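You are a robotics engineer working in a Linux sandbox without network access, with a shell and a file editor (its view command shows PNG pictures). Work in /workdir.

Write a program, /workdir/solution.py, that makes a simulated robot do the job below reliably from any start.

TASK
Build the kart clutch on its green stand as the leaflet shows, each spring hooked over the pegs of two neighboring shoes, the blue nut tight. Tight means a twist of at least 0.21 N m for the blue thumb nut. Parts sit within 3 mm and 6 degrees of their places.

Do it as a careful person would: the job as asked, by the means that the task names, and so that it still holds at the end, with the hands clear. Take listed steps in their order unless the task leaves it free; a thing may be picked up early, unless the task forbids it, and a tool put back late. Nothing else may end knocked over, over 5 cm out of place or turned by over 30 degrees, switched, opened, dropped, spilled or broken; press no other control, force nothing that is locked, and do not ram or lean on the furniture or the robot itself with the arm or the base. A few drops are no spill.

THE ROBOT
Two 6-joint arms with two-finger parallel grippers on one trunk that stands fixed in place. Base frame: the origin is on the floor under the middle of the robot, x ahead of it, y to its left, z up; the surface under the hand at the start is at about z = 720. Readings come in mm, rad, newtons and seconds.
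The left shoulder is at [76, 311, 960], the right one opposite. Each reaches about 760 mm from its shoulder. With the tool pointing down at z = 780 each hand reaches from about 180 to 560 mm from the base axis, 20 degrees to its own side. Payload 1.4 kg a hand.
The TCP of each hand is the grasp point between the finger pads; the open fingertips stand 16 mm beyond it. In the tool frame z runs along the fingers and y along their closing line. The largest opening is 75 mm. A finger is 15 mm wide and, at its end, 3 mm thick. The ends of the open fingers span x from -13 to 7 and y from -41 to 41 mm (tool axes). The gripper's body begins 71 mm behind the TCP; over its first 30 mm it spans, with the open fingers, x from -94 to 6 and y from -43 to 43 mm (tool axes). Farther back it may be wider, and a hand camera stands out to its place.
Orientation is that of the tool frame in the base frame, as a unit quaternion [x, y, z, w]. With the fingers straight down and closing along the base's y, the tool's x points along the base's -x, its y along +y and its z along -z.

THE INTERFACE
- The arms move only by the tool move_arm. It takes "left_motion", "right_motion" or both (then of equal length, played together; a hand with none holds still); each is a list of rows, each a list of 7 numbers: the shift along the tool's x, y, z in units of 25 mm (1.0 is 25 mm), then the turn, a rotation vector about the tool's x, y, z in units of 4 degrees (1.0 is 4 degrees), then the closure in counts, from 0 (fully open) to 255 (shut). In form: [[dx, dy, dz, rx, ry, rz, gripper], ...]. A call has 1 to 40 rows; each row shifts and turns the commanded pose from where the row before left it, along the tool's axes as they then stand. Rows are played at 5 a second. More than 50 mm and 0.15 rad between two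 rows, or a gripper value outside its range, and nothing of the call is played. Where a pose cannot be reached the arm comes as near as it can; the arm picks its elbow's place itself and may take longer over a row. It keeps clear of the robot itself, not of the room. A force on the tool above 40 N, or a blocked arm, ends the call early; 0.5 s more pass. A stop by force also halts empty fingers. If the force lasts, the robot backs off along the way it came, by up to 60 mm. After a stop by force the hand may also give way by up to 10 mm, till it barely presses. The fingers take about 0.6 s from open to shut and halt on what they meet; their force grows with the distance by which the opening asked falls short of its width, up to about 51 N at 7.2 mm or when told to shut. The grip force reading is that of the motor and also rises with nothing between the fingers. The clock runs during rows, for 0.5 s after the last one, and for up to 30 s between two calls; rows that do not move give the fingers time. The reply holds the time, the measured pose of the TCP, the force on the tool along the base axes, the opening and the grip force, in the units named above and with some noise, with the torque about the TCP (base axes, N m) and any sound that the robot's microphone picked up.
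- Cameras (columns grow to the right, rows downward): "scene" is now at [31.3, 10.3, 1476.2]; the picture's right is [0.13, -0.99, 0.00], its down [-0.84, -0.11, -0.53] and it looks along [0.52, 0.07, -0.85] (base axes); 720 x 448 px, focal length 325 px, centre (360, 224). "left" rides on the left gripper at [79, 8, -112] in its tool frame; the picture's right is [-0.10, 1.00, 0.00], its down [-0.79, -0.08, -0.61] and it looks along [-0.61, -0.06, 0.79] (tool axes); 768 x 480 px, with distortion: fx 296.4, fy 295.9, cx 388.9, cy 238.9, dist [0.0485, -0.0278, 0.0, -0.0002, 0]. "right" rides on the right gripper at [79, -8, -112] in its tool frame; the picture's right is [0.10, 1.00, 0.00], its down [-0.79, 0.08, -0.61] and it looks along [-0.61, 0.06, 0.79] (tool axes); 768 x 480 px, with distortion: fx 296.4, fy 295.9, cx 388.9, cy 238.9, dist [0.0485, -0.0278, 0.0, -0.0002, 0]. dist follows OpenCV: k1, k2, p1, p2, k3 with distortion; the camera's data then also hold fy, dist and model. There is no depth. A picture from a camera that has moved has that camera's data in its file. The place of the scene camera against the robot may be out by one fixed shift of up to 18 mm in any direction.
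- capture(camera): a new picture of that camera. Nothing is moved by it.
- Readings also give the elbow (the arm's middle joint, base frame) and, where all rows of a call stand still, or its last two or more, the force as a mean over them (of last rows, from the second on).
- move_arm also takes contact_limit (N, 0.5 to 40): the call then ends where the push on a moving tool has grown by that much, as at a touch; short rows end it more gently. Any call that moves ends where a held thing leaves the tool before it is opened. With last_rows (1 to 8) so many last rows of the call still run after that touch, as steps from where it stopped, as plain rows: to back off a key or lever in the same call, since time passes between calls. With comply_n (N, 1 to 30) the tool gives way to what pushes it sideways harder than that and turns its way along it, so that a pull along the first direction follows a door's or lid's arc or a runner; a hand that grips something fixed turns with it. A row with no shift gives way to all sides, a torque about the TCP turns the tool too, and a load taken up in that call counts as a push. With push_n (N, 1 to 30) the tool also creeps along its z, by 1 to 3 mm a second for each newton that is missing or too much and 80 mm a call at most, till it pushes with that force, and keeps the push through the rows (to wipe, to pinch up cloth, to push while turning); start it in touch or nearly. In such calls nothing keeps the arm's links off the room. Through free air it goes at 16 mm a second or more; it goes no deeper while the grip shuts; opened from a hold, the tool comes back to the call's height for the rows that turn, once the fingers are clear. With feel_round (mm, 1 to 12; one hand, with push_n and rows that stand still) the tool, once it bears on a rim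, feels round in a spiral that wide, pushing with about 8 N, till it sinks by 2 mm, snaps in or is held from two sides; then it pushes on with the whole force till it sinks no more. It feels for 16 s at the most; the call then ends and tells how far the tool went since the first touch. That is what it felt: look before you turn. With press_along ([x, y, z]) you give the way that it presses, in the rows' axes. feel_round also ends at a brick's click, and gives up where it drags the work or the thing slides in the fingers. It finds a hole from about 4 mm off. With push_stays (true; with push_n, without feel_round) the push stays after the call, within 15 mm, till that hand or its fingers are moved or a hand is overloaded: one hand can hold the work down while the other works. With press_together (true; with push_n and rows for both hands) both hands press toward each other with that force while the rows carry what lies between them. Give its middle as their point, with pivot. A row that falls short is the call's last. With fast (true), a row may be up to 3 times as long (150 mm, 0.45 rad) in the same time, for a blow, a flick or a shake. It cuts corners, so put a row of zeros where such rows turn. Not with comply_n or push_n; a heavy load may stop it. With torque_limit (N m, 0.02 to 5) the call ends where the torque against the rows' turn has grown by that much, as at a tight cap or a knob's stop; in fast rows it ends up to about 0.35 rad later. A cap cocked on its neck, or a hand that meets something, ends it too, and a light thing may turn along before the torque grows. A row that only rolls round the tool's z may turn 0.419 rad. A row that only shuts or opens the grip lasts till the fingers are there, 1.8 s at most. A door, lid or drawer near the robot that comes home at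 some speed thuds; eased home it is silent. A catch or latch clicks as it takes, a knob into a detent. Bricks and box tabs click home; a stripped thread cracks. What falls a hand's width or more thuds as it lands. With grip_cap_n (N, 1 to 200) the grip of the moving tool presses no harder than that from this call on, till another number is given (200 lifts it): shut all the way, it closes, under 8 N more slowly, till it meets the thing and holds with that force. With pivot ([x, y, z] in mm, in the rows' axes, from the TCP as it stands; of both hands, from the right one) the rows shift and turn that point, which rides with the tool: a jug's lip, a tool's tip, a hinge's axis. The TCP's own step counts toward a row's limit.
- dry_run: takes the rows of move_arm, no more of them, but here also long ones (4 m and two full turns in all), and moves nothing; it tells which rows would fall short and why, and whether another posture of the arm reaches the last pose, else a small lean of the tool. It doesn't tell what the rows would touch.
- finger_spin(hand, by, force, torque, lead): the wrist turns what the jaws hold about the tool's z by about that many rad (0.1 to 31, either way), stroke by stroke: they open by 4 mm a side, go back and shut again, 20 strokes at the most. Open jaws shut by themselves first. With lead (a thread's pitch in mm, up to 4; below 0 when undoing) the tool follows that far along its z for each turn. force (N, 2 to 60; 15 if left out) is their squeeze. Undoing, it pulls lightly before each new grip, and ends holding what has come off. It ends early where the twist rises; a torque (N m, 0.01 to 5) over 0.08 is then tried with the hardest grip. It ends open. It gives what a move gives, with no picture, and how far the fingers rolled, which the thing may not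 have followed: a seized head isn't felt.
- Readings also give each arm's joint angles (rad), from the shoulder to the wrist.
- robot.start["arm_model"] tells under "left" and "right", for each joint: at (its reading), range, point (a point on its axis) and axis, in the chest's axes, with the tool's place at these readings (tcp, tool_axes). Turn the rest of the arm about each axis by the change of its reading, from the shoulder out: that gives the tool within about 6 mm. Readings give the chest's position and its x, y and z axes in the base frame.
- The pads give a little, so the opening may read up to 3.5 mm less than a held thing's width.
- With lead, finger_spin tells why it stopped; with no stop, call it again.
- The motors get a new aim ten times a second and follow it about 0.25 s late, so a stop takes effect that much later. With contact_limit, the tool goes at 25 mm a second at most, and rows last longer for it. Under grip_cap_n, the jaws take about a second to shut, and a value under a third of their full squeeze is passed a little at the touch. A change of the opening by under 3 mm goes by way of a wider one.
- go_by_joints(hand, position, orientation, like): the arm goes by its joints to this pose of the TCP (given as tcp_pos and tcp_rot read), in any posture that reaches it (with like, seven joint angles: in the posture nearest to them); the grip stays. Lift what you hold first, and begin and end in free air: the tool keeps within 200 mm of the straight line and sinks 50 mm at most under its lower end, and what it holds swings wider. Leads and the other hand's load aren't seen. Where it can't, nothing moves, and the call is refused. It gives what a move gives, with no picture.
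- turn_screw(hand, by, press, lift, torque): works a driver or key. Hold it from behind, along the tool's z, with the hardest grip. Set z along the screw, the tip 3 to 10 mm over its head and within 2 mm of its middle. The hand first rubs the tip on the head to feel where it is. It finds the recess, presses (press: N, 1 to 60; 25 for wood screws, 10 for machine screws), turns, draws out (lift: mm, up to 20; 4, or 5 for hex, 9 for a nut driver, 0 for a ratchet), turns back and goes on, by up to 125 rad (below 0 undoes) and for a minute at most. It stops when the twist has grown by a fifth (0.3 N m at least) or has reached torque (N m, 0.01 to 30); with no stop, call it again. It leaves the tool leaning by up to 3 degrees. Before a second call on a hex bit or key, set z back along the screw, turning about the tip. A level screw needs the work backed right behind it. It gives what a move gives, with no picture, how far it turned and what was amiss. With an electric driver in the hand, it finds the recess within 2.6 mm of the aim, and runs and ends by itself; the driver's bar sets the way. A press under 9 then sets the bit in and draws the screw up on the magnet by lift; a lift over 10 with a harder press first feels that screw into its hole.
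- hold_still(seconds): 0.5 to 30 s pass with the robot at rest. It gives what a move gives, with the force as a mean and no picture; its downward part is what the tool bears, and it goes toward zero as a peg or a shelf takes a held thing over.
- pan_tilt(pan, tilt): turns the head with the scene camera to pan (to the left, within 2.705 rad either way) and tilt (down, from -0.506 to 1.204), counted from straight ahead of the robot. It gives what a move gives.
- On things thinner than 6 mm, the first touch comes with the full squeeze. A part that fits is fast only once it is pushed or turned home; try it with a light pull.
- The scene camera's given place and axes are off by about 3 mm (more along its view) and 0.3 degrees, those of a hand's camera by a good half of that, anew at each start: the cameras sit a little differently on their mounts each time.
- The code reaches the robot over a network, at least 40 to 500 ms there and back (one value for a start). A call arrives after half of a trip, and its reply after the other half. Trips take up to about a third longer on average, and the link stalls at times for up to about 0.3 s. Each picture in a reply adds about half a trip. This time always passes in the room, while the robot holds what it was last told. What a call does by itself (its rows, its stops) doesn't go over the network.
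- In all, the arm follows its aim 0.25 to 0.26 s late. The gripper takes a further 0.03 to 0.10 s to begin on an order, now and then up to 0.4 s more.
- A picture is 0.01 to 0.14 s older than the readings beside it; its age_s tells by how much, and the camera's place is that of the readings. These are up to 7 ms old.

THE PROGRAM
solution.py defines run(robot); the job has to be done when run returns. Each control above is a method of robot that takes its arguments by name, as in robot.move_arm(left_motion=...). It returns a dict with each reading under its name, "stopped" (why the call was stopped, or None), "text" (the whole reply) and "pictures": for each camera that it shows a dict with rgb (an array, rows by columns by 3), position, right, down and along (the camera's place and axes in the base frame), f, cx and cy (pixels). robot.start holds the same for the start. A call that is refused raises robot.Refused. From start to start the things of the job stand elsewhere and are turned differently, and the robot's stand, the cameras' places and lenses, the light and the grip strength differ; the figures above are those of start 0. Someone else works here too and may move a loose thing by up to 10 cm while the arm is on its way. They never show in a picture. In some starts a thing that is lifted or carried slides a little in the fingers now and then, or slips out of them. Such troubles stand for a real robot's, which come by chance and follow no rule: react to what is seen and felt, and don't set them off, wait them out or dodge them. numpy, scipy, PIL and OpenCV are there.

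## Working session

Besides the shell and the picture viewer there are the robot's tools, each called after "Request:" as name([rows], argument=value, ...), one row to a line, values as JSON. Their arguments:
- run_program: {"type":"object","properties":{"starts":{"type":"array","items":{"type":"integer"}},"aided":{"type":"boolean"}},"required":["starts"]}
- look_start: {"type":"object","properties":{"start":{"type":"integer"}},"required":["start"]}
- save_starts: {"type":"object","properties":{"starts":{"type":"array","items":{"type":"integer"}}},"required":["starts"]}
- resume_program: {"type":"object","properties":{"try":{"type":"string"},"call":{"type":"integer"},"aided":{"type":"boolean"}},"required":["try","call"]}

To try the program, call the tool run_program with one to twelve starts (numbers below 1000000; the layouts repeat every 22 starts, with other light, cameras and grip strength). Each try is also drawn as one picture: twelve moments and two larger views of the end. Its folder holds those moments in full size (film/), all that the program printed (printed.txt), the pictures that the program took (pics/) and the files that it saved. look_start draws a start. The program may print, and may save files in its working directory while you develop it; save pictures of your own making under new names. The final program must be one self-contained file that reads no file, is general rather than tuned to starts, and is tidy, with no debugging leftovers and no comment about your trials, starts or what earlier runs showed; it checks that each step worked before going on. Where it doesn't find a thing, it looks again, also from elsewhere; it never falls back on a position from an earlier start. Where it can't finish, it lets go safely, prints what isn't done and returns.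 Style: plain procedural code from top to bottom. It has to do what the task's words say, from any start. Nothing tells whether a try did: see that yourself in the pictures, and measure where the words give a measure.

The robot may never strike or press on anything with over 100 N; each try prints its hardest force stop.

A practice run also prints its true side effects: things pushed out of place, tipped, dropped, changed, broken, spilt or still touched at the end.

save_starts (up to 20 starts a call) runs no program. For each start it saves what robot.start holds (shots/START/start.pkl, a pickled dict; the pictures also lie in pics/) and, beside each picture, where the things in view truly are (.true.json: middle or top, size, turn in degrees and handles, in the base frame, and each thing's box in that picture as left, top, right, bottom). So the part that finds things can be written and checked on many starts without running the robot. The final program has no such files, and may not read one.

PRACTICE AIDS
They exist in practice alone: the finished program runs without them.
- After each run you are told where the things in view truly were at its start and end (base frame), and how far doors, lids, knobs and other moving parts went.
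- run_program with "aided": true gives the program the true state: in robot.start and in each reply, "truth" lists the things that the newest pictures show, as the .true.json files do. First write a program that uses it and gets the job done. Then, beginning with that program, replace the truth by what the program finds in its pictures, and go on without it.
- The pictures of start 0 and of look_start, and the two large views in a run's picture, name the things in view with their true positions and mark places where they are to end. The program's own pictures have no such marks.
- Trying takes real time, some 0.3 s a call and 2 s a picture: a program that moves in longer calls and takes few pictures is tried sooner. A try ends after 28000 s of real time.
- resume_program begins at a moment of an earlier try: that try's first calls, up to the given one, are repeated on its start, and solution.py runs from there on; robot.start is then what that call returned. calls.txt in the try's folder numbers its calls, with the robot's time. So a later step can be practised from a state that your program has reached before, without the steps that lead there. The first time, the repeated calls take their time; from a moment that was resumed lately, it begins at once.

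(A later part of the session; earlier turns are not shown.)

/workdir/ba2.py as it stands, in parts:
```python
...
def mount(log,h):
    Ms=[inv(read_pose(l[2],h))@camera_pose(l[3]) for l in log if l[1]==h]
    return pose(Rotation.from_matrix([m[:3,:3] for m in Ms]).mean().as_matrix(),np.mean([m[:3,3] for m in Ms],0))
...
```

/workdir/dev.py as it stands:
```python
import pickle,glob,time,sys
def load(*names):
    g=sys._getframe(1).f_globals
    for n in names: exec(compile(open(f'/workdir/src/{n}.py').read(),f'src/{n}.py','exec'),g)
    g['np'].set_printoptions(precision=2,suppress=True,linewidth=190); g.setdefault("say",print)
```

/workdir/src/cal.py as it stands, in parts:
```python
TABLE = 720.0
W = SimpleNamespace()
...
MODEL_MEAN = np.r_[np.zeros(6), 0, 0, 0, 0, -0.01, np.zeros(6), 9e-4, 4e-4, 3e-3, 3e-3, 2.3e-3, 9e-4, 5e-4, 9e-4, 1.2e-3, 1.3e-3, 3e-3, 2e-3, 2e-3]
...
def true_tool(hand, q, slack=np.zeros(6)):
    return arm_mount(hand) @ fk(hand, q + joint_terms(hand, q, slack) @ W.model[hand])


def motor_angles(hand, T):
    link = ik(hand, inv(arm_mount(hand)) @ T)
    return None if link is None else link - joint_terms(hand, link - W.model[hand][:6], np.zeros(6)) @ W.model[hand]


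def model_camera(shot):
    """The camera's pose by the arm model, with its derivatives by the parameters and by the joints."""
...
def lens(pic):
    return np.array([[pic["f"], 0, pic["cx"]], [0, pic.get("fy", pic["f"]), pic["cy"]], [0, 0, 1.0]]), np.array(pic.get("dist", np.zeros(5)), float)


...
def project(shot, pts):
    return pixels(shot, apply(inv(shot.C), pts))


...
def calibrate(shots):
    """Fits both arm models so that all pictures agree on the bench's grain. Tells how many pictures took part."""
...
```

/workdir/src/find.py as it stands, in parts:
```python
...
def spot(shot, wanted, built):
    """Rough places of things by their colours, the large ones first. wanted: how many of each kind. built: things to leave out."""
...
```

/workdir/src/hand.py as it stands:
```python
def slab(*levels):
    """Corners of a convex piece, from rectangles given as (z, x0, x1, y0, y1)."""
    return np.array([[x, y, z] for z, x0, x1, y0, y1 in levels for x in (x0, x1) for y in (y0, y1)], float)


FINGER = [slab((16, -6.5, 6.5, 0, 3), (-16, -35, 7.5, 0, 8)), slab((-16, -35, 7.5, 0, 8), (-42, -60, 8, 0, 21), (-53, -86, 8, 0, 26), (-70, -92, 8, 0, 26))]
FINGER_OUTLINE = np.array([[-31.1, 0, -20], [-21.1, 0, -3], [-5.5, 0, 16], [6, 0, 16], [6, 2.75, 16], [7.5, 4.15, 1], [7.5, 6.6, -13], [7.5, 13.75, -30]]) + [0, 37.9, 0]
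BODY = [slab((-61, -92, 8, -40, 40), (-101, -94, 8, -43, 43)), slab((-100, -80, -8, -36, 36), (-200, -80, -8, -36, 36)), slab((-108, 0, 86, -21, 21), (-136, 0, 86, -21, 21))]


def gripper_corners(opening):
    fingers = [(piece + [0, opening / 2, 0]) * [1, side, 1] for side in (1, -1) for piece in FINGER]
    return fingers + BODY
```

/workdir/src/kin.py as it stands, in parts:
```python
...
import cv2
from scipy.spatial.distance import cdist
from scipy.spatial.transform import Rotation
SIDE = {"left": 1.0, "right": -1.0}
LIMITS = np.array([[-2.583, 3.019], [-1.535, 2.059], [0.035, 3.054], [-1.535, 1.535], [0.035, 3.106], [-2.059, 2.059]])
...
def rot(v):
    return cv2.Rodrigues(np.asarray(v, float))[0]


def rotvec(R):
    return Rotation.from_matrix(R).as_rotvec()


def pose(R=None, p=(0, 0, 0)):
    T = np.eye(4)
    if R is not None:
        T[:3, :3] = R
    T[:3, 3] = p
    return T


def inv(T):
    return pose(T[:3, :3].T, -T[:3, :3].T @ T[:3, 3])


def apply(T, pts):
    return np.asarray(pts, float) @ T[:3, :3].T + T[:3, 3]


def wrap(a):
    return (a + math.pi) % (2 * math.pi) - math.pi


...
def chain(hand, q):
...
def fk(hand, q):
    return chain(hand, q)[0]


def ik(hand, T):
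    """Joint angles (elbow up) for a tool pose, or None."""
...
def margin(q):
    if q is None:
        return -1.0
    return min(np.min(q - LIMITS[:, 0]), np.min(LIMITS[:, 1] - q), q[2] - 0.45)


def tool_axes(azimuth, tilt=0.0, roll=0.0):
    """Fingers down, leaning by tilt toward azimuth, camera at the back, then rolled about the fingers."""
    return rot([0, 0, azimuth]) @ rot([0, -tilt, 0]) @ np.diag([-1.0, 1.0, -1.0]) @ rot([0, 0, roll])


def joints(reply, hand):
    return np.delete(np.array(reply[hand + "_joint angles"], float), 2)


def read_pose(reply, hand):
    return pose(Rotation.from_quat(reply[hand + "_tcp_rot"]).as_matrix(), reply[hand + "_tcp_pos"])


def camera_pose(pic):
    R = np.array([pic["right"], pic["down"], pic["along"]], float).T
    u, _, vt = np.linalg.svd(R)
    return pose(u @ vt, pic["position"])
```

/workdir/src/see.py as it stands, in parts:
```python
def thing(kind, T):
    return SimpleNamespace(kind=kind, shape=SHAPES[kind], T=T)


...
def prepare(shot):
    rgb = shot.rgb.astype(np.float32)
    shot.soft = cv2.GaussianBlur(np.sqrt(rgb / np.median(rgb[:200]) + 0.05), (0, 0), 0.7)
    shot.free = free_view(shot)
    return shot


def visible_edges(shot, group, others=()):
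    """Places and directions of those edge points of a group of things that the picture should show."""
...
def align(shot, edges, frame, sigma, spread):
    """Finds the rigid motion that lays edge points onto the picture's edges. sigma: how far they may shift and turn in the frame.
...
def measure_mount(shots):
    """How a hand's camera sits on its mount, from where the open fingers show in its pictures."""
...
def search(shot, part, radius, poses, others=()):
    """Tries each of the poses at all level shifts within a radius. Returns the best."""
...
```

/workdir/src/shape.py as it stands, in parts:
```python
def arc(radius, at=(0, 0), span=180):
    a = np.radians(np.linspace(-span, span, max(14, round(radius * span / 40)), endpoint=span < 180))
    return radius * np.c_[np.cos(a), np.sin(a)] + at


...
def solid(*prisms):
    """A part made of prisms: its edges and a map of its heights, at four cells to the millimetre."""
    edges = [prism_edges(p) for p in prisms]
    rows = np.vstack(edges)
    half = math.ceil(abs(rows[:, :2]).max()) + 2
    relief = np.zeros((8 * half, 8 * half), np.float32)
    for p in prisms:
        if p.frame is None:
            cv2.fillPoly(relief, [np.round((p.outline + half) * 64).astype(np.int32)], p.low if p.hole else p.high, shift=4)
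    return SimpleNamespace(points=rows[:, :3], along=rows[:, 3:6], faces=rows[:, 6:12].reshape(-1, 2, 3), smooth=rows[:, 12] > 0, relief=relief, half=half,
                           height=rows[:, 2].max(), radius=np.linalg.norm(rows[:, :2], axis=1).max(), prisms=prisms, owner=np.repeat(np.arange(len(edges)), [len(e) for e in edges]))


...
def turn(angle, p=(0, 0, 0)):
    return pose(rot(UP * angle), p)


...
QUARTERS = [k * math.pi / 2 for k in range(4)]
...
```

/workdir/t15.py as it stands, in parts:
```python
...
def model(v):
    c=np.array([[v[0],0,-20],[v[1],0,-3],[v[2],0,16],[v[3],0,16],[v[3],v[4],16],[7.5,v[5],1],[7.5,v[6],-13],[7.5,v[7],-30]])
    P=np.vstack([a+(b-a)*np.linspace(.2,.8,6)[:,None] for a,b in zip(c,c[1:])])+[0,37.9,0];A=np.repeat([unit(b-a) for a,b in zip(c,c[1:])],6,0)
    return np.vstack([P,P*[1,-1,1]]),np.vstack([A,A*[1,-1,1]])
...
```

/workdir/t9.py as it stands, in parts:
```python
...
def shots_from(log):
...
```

```bash
cd /workdir && python3 - <<'E'
s=open('src/shape.py').read()
s=s.replace('''    return SimpleNamespace(points=rows[:, :3],''','''    j, i = np.nonzero(relief[::16, ::16])
    cloud = np.vstack([rows[rows[:, 2] > 0, :3], np.c_[4 * i - half, 4 * j - half, relief[16 * j, 16 * i]]])
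    cloud = cloud[np.unique(np.round(cloud / 2.5), axis=0, return_index=True)[1]]
    return SimpleNamespace(cloud=cloud, points=rows[:, :3],''')
open('src/shape.py','w').write(s)
s=open('src/kin.py').read()
s=s.replace('from scipy.spatial.distance','from scipy.spatial import ConvexHull\nfrom scipy.spatial.distance')
s=s.replace('q[2] - 0.45)','q[2] - 0.42, q[1] + 0.47)')
s=s.replace('''def wrap(a):''','''def shifted(T, by):
    return pose(T[:3, :3], T[:3, 3] + by)


def heading(v):
    return math.atan2(v[1], v[0])


def wrap(a):''')
open('src/kin.py','w').write(s)
s=open('src/hand.py').read()
s+='''

def clearance(T, opening, cloud):
    """About how far the gripper at a pose stays from the bench and from a cloud of points."""
    gap = apply(T, np.vstack(gripper_corners(opening)))[:, 2].min() - TABLE
    p = apply(inv(T), cloud)
    p[:, 1] = abs(p[:, 1])
    for k, faces in enumerate(FACES):
        offsets = faces[:, 3] - (faces[:, 1] * opening / 2 if k < len(FINGER) else 0)
        gap = (p @ faces[:, :3].T + offsets).max(1).min(initial=gap)
    return gap
'''
s=s.replace('''

def gripper_corners''','''FACES = [np.unique(ConvexHull(piece).equations.round(6), axis=0) for piece in FINGER + BODY]


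def gripper_corners''',1)
open('src/hand.py','w').write(s)
E
cat > src/mot.py <<'E'
FRICTION = np.array([5.0, 18, 17, 13, 11, 13]) * 1e-3
STIFFNESS = np.array([80.0, 80, 80, 10, 10, 10])
SURVEY = [(300, 480, 930, -5, 0, 0), (480, 470, 930, 30, -20, 0), (450, 350, 900, 15, 70, 0), (520, 280, 930, 35, 0, 10), (320, 290, 920, -5, -60, 0),
          (400, 150, 900, 5, -90, -10), (500, 80, 930, 30, 10, 0), (300, 60, 920, -5, 30, 10), (380, 100, 880, 20, 80, 0)]
PARK = (220, 560, 960, 0, 0, 0)


class Setback(Exception):
    """A step did not work out; the job looks again and has another go."""


def counts(opening):
    return float(np.clip(255 * (1 - opening / 75), 0, 255))


def read_joints(reply, hand):
    """The motor angles, sharpened by the finer readings of the tool and the elbow."""
    q = joints(reply, hand)
    T, P, A = chain(hand, q)
    seen = read_pose(reply, hand)
    elbow = np.cross(A, P[2] - P).T * [1, 1, 0, 0, 0, 0]
    J = np.vstack([np.eye(6) / 7e-4, np.cross(A, T[:3, 3] - P).T / 0.1, A.T / 1e-3, elbow / 0.1])
    r = np.r_[np.zeros(6), (seen[:3, 3] - T[:3, 3]) / 0.1, rotvec(seen[:3, :3] @ T[:3, :3].T) / 1e-3, (reply[hand + "_elbow"] - P[2]) / 0.1]
    return q + np.linalg.lstsq(J, r, rcond=None)[0]


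def follow(arm, q):
    """Keeps track of the side of its backlash on which each joint rests."""
    arm.slack = np.clip(arm.slack + (q - arm.q) / 2e-3, -1, 1)
    arm.q = q


def note(reply):
    for hand, arm in W.arm.items():
        follow(arm, read_joints(reply, hand))
        arm.opening = reply[hand + "_opening"]
    W.reply = reply
    return reply


def tool(hand):
    return true_tool(hand, W.arm[hand].q, W.arm[hand].slack)


def row(A, B, grip):
    D = inv(A) @ B
    return (D[:3, 3] / 25).tolist() + (np.degrees(rotvec(D[:3, :3])) / 4).tolist() + [grip]


def play(hand, aims, **options):
    """Commands a list of joint angles, one a row. Tells whether all of them were played."""
    arm = W.arm[hand]
    rows, last = [], ik(hand, arm.aim)
    for q in aims:
        q = np.clip(q, np.maximum(LIMITS[:, 0] + 0.005, [-9, -9, 0.33, -9, -9, -9]), LIMITS[:, 1] - 0.005)
        whole = np.array(row(arm.aim, fk(hand, q), 0))
        n = max(1, math.ceil(np.linalg.norm(whole[:3]) * 25 / 46), math.ceil(np.radians(np.linalg.norm(whole[3:6]) * 4) / 0.138))
        for k in range(1, n + 1):
            T = fk(hand, last + (q - last) * k / n)
            rows.append(row(arm.aim, T, arm.grip))
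            arm.aim = T
        last = q
    for first in range(0, len(rows), 40):
        reply = note(W.robot.move_arm(**{hand + "_motion": rows[first:first + 40]}, **options))
        if reply["stopped"] or "out of reach" in reply["text"]:
            say("STOP", hand, reply["stopped"], [v for k, v in reply.items() if "reach" in k])  #D
            arm.aim = fk(hand, arm.q)
            return False
    return True


def lead(hand, path, push):
    """Aims for a path of motor angles: each joint is led by its friction, in the way that it moves, and by its share of load and push."""
    arm = W.arm[hand]
    aims, at = [], arm.q.copy()
    for q in path:
        moves = abs(q - at) > 1.2e-3
        arm.way = np.where(moves, np.sign(q - at), arm.way)
        at = np.where(moves, q, at)
        T, P, A = chain(hand, q + W.model[hand][:6])
        give = np.cross(A, T[:3, 3] - P)[:, 2] * 1e-3 * (arm.load - push) / STIFFNESS
        aims.append(q + np.where(arm.way > 0, arm.lag[0], -arm.lag[1]) + give)
    return aims


def drive(hand, path, push=0.0, free=True, **options):
    """Follows a path of motor angles. In free air, what is left of the way improves the figures for friction."""
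    arm = W.arm[hand]
    start = arm.q
    done = play(hand, lead(hand, path, push), **options)
    if done and free:
        miss = path[-1] - arm.q
        moved = (abs(path[-1] - start) > 0.012) & (abs(miss) < 0.02)
        arm.lag[0] += 0.25 * miss * (moved & (arm.way > 0))
        arm.lag[1] -= 0.25 * miss * (moved & (arm.way < 0))
    return done


def eased(length, angle, step):
    """Shares of a way, row by row, that start and end gently."""
    n = math.ceil(max(length / step, angle / 0.125 * min(1, 30 / step) ** -0.0) * 1.25) + 1
    speed = np.minimum(1, np.minimum(np.arange(1, n + 1) / 2, np.arange(n, 0, -1) ** 1.5 / 6))
    return np.cumsum(speed) / speed.sum()


def joint_path(hand, a, b, step=44.0):
    T = [fk(hand, a + (b - a) * k / 4) for k in range(5)]
    length = max(np.linalg.norm(q[:3, 3] - p[:3, 3]) for p, q in zip(T, T[1:])) * 4
    angle = max(np.linalg.norm(rotvec(p[:3, :3].T @ q[:3, :3])) for p, q in zip(T, T[1:])) * 4
    return [a + (b - a) * s for s in eased(length, angle, step)]


def angles(hand, T):
    q = motor_angles(hand, T)
    if margin(q) < -0.06:
        raise Setback("out of reach")
    return q


def line(hand, A, B, step):
    """Motor angles along a straight way between two tool poses."""
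    shift, spin = B[:3, 3] - A[:3, 3], rotvec(B[:3, :3] @ A[:3, :3].T)
    return [angles(hand, pose(rot(spin * s) @ A[:3, :3], A[:3, 3] + shift * s)) for s in eased(np.linalg.norm(shift), np.linalg.norm(spin), step)]


def move(hand, T, step=20.0, **options):
    return drive(hand, line(hand, tool(hand), T, step), **options)


def settle(hand, T, level=0.5, height=1.0, tries=6):
    """Corrects the pose until the fingertips are within the given distances of where they should be."""
    arm = W.arm[hand]
    goal, trim = angles(hand, T), np.zeros(6)
    log = []  #D
    for _ in range(tries):
        miss = apply(T, TIP) - apply(tool(hand), TIP)
        log.append("%.1f/%.1f" % (np.linalg.norm(miss[:2]), miss[2]))  #D
        if np.linalg.norm(miss[:2]) < level and abs(miss[2]) < height:
            break
        short = goal + arm.slack * W.model[hand][21:27] - arm.q
        trim = np.where(abs(short) < 1.2e-3, trim, np.where(short * arm.way > 0, trim + np.clip(short, -0.01, 0.01), 0))
        play(hand, [lead(hand, [arm.q + short], 0)[0] + trim])
    say("  settle", *log, apply(T, TIP) - apply(tool(hand), TIP))  #D


def set_grip(hand, opening, **options):
    arm = W.arm[hand]
    arm.grip = counts(opening)
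    note(W.robot.move_arm(**{hand + "_motion": [[0.0] * 6 + [arm.grip]]}, **options))


def posture(hand, x, y, z, tilt, roll, lean):
    s = SIDE[hand]
    R = tool_axes(math.atan2(s * (y - 300), x - 60), math.radians(tilt)) @ rot([math.radians(lean) * s, 0, 0]) @ rot([0, 0, math.radians(roll) * s])
    return ik(hand, pose(R, [x, y * s, z]))


def swing(hand, q):
    return drive(hand, joint_path(hand, W.arm[hand].q, q))


def shoot(camera):
    pic = W.robot.capture(camera=camera)["pictures"][camera]
    K, dist = lens(pic)
    shot = SimpleNamespace(hand=camera, rgb=pic["rgb"], K=K, dist=dist, C=W.head @ camera_pose(pic), given=camera_pose(pic))
    if camera in SIDE:
        arm = W.arm[camera]
        if camera in W.mount:
            follow(arm, ik(camera, shot.given @ inv(W.mount[camera])))
        shot.q, shot.slack, shot.scatter, shot.opening = arm.q, arm.slack, np.zeros(6), arm.opening
        if camera not in W.mount:
            return shot
        shot.C = model_camera(shot)[0]
    return prepare(shot)


def wake(robot):
    W.robot, W.reply, W.mount, W.head, W.things, W.built, W.misses = robot, robot.start, {}, np.eye(4), [], [], []
    W.model = {hand: MODEL_MEAN.copy() for hand in SIDE}
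    W.arm = {}
    for hand in SIDE:
        q = read_joints(robot.start, hand)
        W.arm[hand] = SimpleNamespace(q=q, aim=fk(hand, q), slack=np.zeros(6), way=np.ones(6), lag=np.array([FRICTION, FRICTION]),
                                      grip=0.0, opening=75.0, load=0.0, held=None, parked=True)


def survey():
    """Takes pictures of the bench from many postures and calibrates both arms with them."""
    shots = []
    for hand in SIDE:
        swing(hand, posture(hand, *PARK))
    for hand in SIDE:
        own = []
        for view in SURVEY:
            swing(hand, posture(hand, *view))
            own.append(shoot(hand))
        swing(hand, posture(hand, *PARK))
        mounts = [inv(fk(hand, s.q)) @ s.given for s in own]
        W.mount[hand] = pose(Rotation.from_matrix([m[:3, :3] for m in mounts]).mean().as_matrix(), np.mean([m[:3, 3] for m in mounts], 0))
        measure_mount(own)
        for s in own:
            s.q = ik(hand, s.given @ inv(W.mount[hand]))
            s.C = model_camera(s)[0]
        shots += own
    used = calibrate(shots)
    say("calibrated", used)  #D
    return [prepare(s) for s in shots]
E
sed -i 's/angle \/ 0.125 \* min(1, 30 \/ step) \*\* -0.0)/angle \/ 0.125)/' src/mot.py
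sed -i 's/^FINGER = /TIP = np.array([0.0, 0.0, 16.0])\nFINGER = /' src/hand.py
cat > src/know.py <<'E'
def middle(part):
    return apply(part.T, [0, 0, part.shape.height / 2])


def upright(part):
    return part.T[2, 2] > 0.9


def neighbours(part, within):
    return [other for other in W.things if other is not part and np.linalg.norm(middle(other)[:2] - middle(part)[:2]) < within + other.shape.radius]


def floors(xy, radius):
    """The heights on which a thing near a place could rest: the bench, the board with its ribs, the stand's base."""
    points = np.c_[np.vstack([arc(radius, xy), arc(radius / 2, xy), xy]), np.zeros(2 * 14 + 1 + max(0, round(radius * 4.5) - 14) + max(0, round(radius * 2.25) - 14))]
    heights = np.zeros(len(points))
    for base in W.things:
        if base.kind in ("board", "stand"):
            cell = np.clip(np.round((apply(inv(base.T), points)[:, :2] + base.shape.half) * 4).astype(int), 0, 8 * base.shape.half - 1)
            heights = np.maximum(heights, base.shape.relief[cell[:, 1], cell[:, 0]])
    return TABLE + np.unique(heights[heights < 20])


def stances(part, floor, sure):
    """Poses in which a thing may rest at about its place. sure: how it lies is known already."""
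    sort, centre = KINDS[part.kind], np.r_[middle(part)[:2], floor]
    step = min(0.26, 4 / part.shape.radius)
    standing = turn(heading(part.T[:, 0]), centre)
    poses = [standing @ turn(a) for a in ([0] if not sort.period else [-step, 0, step] if sure else np.arange(0, sort.period, step))]
    if part.kind in ("weight", "bush"):
        lying = pose(rot([0, math.pi / 2, 0]), [-part.shape.height / 2, 0, part.shape.radius])
        ways = heading(part.T[:, 2]) + np.array([-0.2, 0, 0.2]) if sure else np.arange(0, math.pi, 0.2)
        poses = (poses if upright(part) or not sure else []) + ([turn(a, centre) @ lying for a in ways] if not (sure and upright(part)) else [])
    return poses


def locate(shot, part, radius, sure=True):
    """Finds a loose thing near its place in a picture. Returns its pose and how well the picture agrees."""
    others = neighbours(part, part.shape.radius + 40)
    best = (part.T, 0.0)
    for floor in floors(middle(part)[:2], radius + 5) if part.shape.radius < 25 else [TABLE]:
        rested = thing(part.kind, stances(part, floor, True)[0])
        T = search(shot, rested, radius, stances(part, floor, sure), others)
        free_turn = 0.1 if KINDS[part.kind].period or T[2, 2] < 0.9 else 1e-4
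        move, agree = fit(shot, [thing(part.kind, T)], pose(None, middle(thing(part.kind, T))), [3, 3, 0.6, 1e-3, 1e-3, free_turn], others)
        found = thing(part.kind, move @ T)
        if part.shape.radius < 25 and floor not in floors(middle(found)[:2], 3):
            agree *= 0.7
        if agree > best[1]:
            best = (found.T, agree)
    show(shot, [thing(part.kind, best[0])], others, "%s %.2f" % (part.kind, best[1]))  #D
    return best


def flat_side(shot, part):
    """For each quarter turn of the stand or the plate, how well the picture agrees with the flat of its shaft or bore."""
    scores = []
    for a in QUARTERS:
        trial = thing(part.kind, part.T @ turn(a))
        points, along, at = visible_edges(shot, [trial])
        top = (part.shape.owner[at] == 2) & (part.shape.points[at, 2] == part.shape.prisms[2].high)
        agree = 0.0
        if top.sum() > 15:
            agree = align(shot, lambda move: (points[top], along[top]), pose(None, points[top].mean(0)), [0.4, 0.4, 0.3, 1e-3, 1e-3, 0.01], 1.2)[1]
        scores.append(agree)
    return np.array(scores)


def best_view(shots, part):
    """The picture that shows a thing whole and largest."""
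    def worth(shot):
        uv = np.round(project(shot, np.c_[arc(part.shape.radius + 20, middle(part)[:2]), np.full(max(14, round((part.shape.radius + 20) * 4.5)), TABLE + 10)])).astype(int)
        seen = shot.free[np.clip(uv[:, 1], 0, 479), np.clip(uv[:, 0], 0, 767)].mean()
        offset = shot.C[:3, 3] - middle(part)
        return seen ** 3 * offset[2] / (offset @ offset)

    return max(shots, key=worth)


def first_look(shots, scene):
    """Finds all things in the scene picture, measures them in the hands' pictures, and lines the scene camera up with these."""
    W.things, W.bench = spot(scene, {name: sort.count for name, sort in KINDS.items()}, [])
    pairs = []
    for part in W.things:
        if part.shape.radius > 40 or part.kind in ("nut", "spacer", "bush"):
            rough = middle(part)[:2]
            T, agree = locate(best_view(shots, part), part, 45, sure=False)
            if agree > 0.35:
                pairs.append((rough, middle(thing(part.kind, T))[:2]))
    A = cv2.estimateAffinePartial2D(*np.float32(pairs).transpose(1, 0, 2).copy(), ransacReprojThreshold=8)[0] if len(pairs) > 2 else None
    if A is not None:
        eye = scene.C[:3, 3]
        target = np.r_[A @ np.r_[eye[:2], 1], TABLE + (eye[2] - TABLE) * math.hypot(*A[:, 0])]
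        W.head = turn(heading(A[:, 0]), target) @ pose(None, -eye)
        scene.C = W.head @ scene.C
        say("head", target - eye, math.degrees(heading(A[:, 0])), [round(float(np.linalg.norm(A @ np.r_[a, 1] - b)), 1) for a, b in pairs])  #D
    W.things, W.bench = spot(scene, {name: sort.count for name, sort in KINDS.items()}, [])
    for part in W.things:
        T, agree = locate(best_view(shots, part), part, 30 if part.kind == "board" else 10, sure=False)
        if agree > 0.3:
            part.T = T
E
python3 - <<'E'
s=open('/workdir/src/know.py').read()
s=s.replace('''    points = np.c_[np.vstack([arc(radius, xy), arc(radius / 2, xy), xy]), np.zeros(2 * 14 + 1 + max(0, round(radius * 4.5) - 14) + max(0, round(radius * 2.25) - 14))]''','''    points = at_height(np.vstack([arc(radius, xy), arc(radius / 2, xy), xy]), TABLE)''')
s=s.replace('''np.c_[arc(part.shape.radius + 20, middle(part)[:2]), np.full(max(14, round((part.shape.radius + 20) * 4.5)), TABLE + 10)]''','at_height(arc(part.shape.radius + 20, middle(part)[:2]), TABLE + 10)')
s='''def at_height(xy, z):
    return np.c_[xy, np.full(len(xy), z)]


'''+s
open('/workdir/src/know.py','w').write(s)
E
cat > src/dbg.py <<'E'
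import pickle, os, time
np.set_printoptions(precision=2, suppress=True, linewidth=190)
TILES = []
def say(*a): print('%4.0f' % (W.reply['t'] if hasattr(W, 'reply') else 0), *a)
def show(s, group, others=(), label='', size=320):
    P = visible_edges(s, group, others)[0]
    uv = project(s, P) if len(P) > 3 else project(s, np.array([middle(g) for g in group]))
    c = (uv.min(0) + uv.max(0)) / 2; h = max((uv.max(0) - uv.min(0)).max() / 2 + 10, 25); sc = size / 2 / h
    M = np.array([[sc, 0, size / 2 - sc * c[0]], [0, sc, size / 2 - sc * c[1]]])
    im = cv2.warpAffine(np.asarray(s.rgb, np.uint8), M, (size, size), flags=cv2.INTER_CUBIC); im = (255 * (im / 255.) ** .7).astype(np.uint8)
    for p in (uv @ M[:, :2].T + M[:, 2])[:len(P)]: cv2.circle(im, tuple(np.round(p * 16).astype(int)), 9, (0, 255, 255), -1, cv2.LINE_AA, 4)
    cv2.putText(im, '%d %s' % (len(TILES), label), (3, 14), 0, .5, (255, 0, 255), 1, cv2.LINE_AA); TILES.append(cv2.imencode('.jpg', im[..., ::-1], [1, 90])[1])
def tiles(name, T=None, cols=6):
    t = [cv2.imdecode(x, 1) for x in (TILES if T is None else T)]; t += [0 * t[0]] * (-len(t) % cols)
    cv2.imwrite(name, np.vstack([np.hstack(t[i:i + cols]) for i in range(0, len(t), cols)]))
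E
cat > t22.py <<'E'
from t9 import *
load('shape','hand','see','find','mot','know','dbg')
def prep(f):
    log,fr,scene=pickle.load(open(f,'rb'));S=shots_from(log)
    for s in S: s.opening=75
    for h in SIDE: measure_mount([s for s in S if s.hand==h])
    for s in S: s.C=model_camera(s)[0]
    calibrate(S);[prepare(s) for s in S];sc=scene[0];pic=sc if isinstance(sc,dict) else [x for x in sc if isinstance(x,dict)][0]
    if 'pictures' in pic: pic=pic['pictures']['scene']
    K,d=lens(pic);return S,prepare(SimpleNamespace(hand='scene',rgb=pic['rgb'],K=K,dist=d,C=camera_pose(pic)))
if __name__=='__main__':
  K=[]
  for n in sys.argv[1:]:
    S,sc=prep(f'runs/006_start{n}/log3.pkl');t=time.time();first_look(S,sc);print('time',time.time()-t)
    for p in W.things:
        if p.kind in('stand','plate'): print(p.kind,p.T[:3,3],math.degrees(heading(p.T[:,0])),flat_side(best_view(S,p),p))
    K+=TILES[-21:]
  tiles('v/a.png',K,7)
E
python3 t22.py 1 17
```

```text
   0 mount left [ 0.42 -0.74  0.55] 0.9703946829417172
   0 mount right [0.82 0.19 2.05] 0.9700850182802518
   0 head [ -9.47   6.35 -11.1 ] -2.5878831010422987 [2.9, 2.2, 2.4, 1.0, 1.1, 3.9, 2.2, 0.4]
time 18.540453672409058
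stand [460.57 136.95 721.25] 87.67561790460992 [0.69 0.65 0.73 0.65]
plate [569.12 306.03 719.78] 30.269310431130677 [0.9  0.79 0.79 0.83]
   0 mount left [-1.1   0.26  1.34] 0.9697179944552152
   0 mount right [ 0.27 -0.09 -0.35] 0.973173293343424
   0 head [-5.24  0.58 -8.47] 0.8755983904413951 [3.6, 1.5, 0.9, 2.1, 1.0, 0.3, 0.9, 0.4]
time 17.54316210746765
stand [507.57 -37.65 721.34] 91.5233233580463 [0.61 0.75 0.79 0.74]
plate [670.67   3.09 719.88] 173.67473581395907 [0.75 0.82 0.86 0.79]
```

View /workdir/v/a.png

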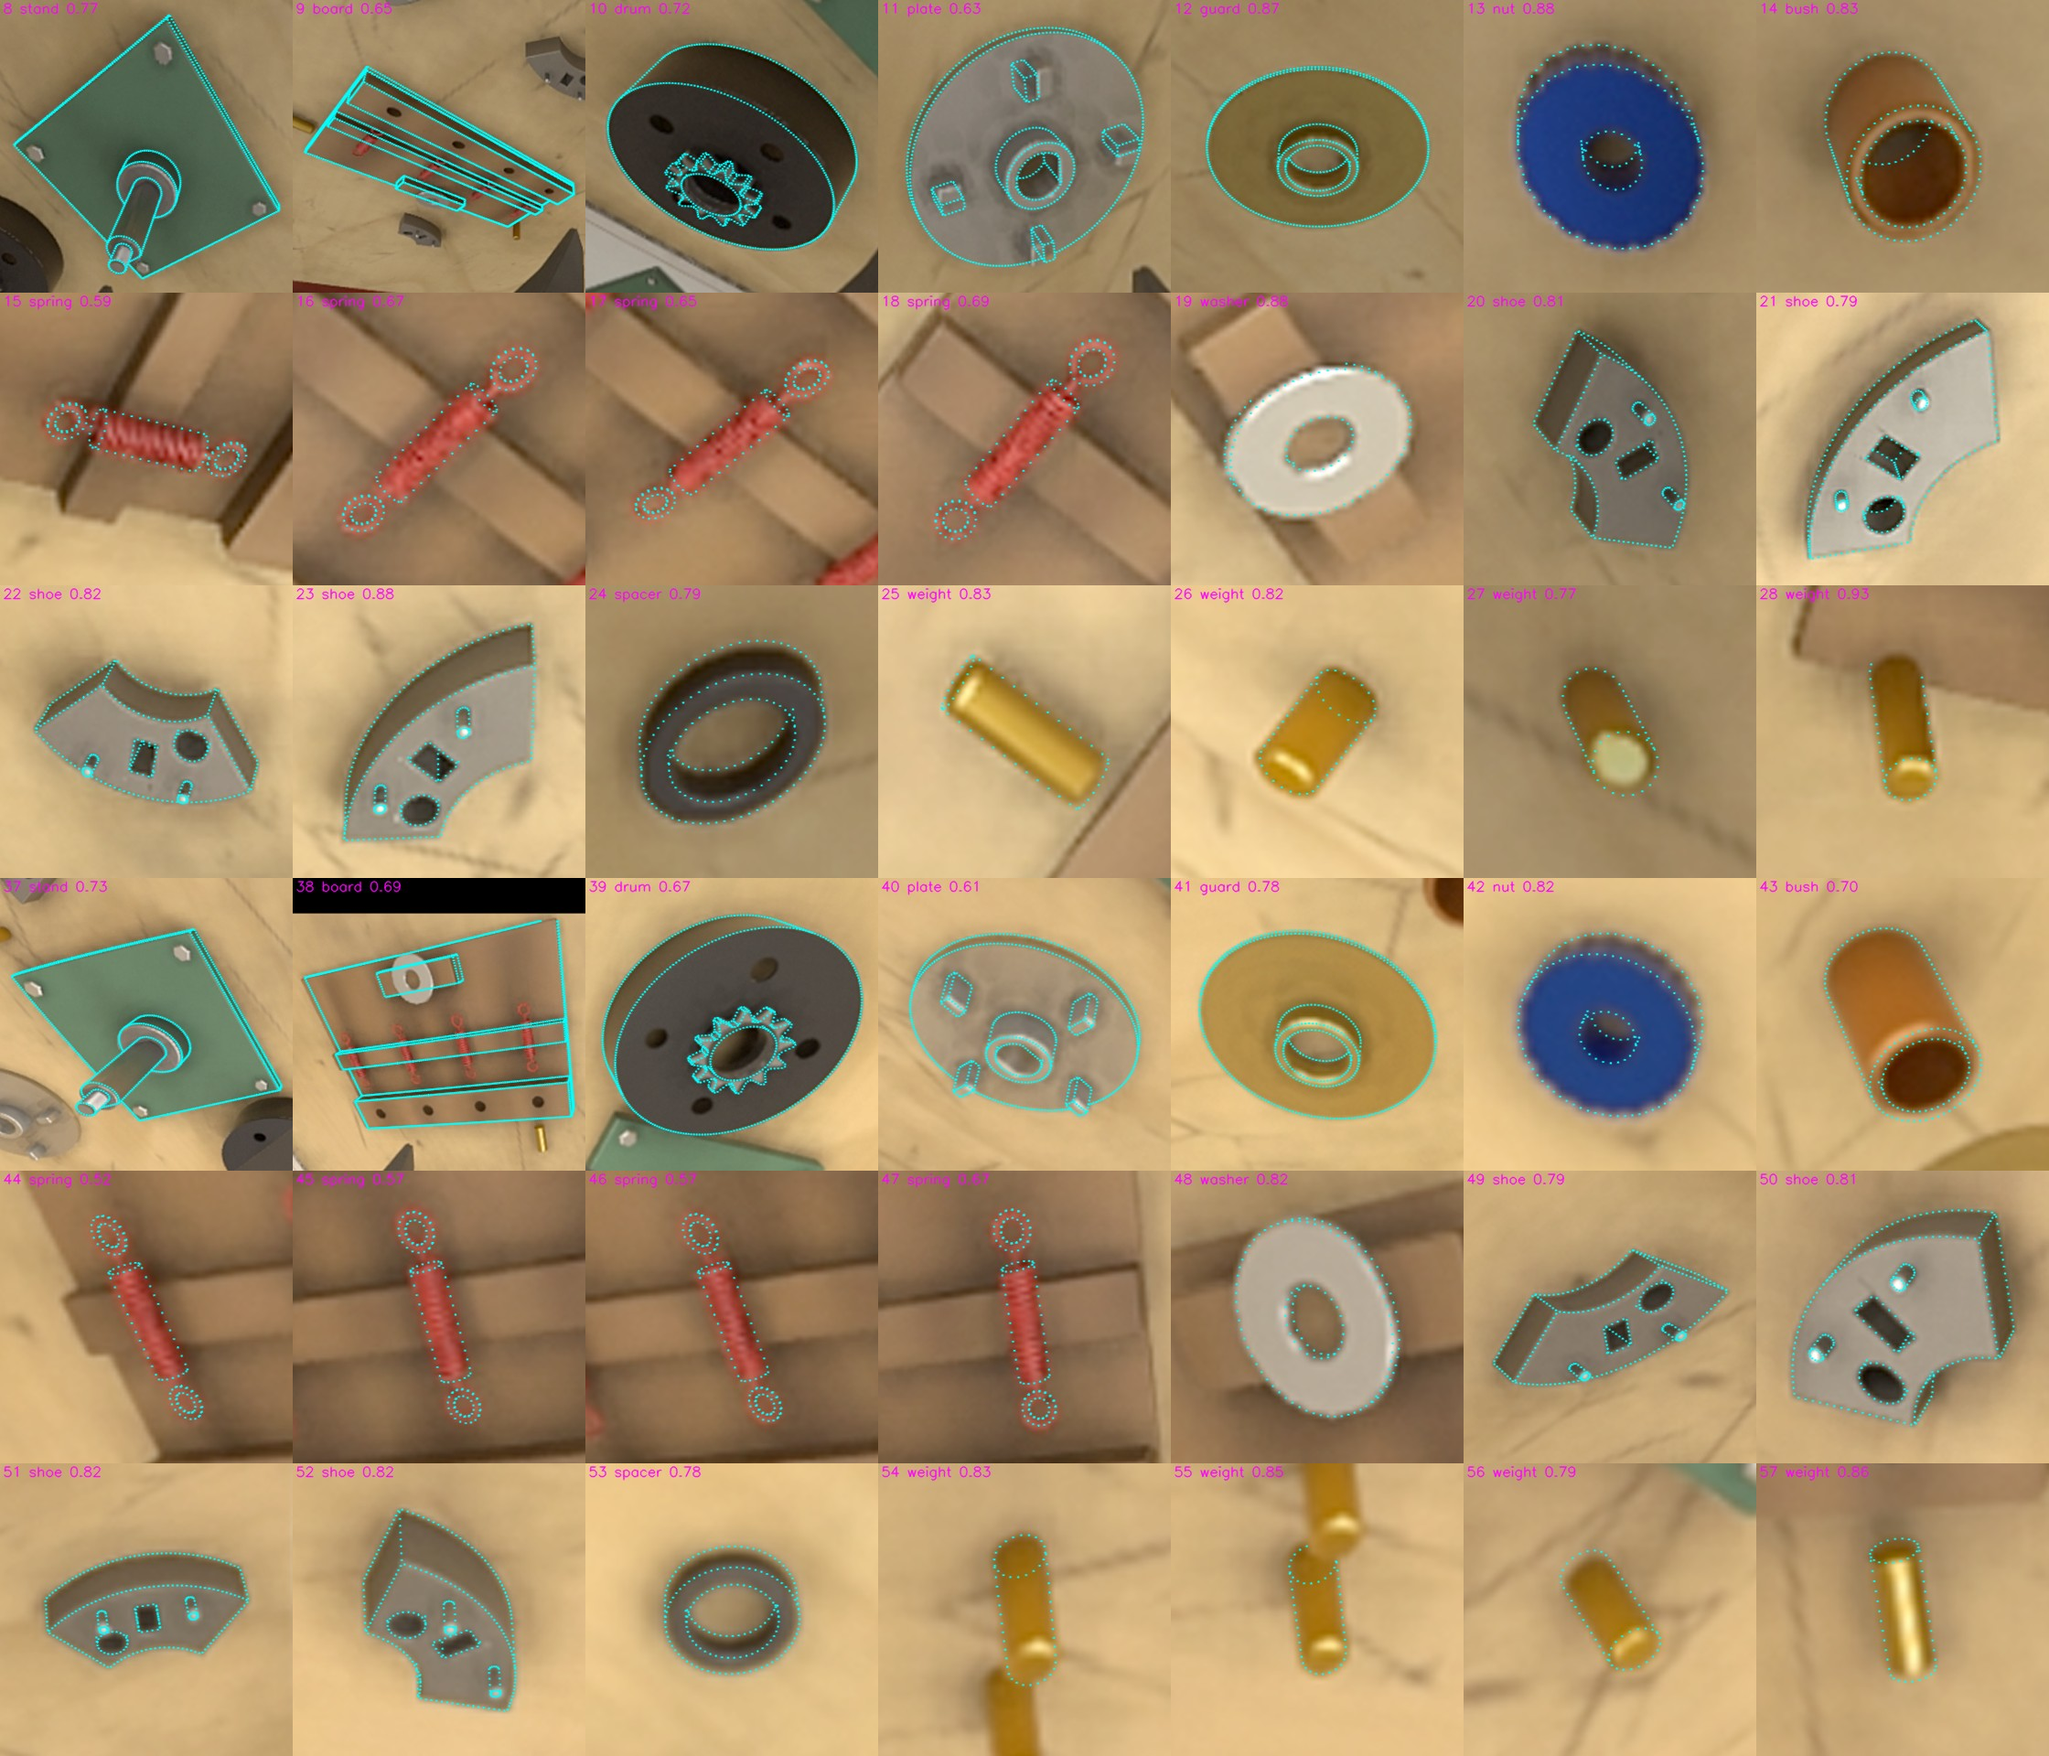

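```bash
cd /workdir; ls; wc -l src/*.py; cat mk.sh
```

```text
__pycache__
ba0.py
ba1.py
ba2.py
ba3.py
ba4.py
crop.py
dev.py
dims.py
dims2.py
g
kin0.py
meas.py
mk.sh
pics
runs
shots
solution.py
src
start0
t1.py
t10.py
t11.py
t12.py
t13.py
t14.py
t15.py
t16.py
t17.py
t18.py
t19.py
t2.py
t20.py
t21.py
t22.py
t3.py
t4.py
t5.py
t6.py
t7.py
t8.py
t9.py
v
  203 src/cal.py
   15 src/dbg.py
   88 src/find.py
   26 src/hand.py
  125 src/kin.py
  105 src/know.py
  207 src/mot.py
  151 src/see.py
   92 src/shape.py
   40 src/x1.py
   32 src/x2.py
   45 src/x3.py
   57 src/x4.py
   33 src/x_common.py
 1219 total
#!/bin/bash
cd /workdir; : > solution.py; for f in "$@"; do cat src/$f.py >> solution.py; printf '\n\n' >> solution.py; done; python3 -m py_compile solution.py
```

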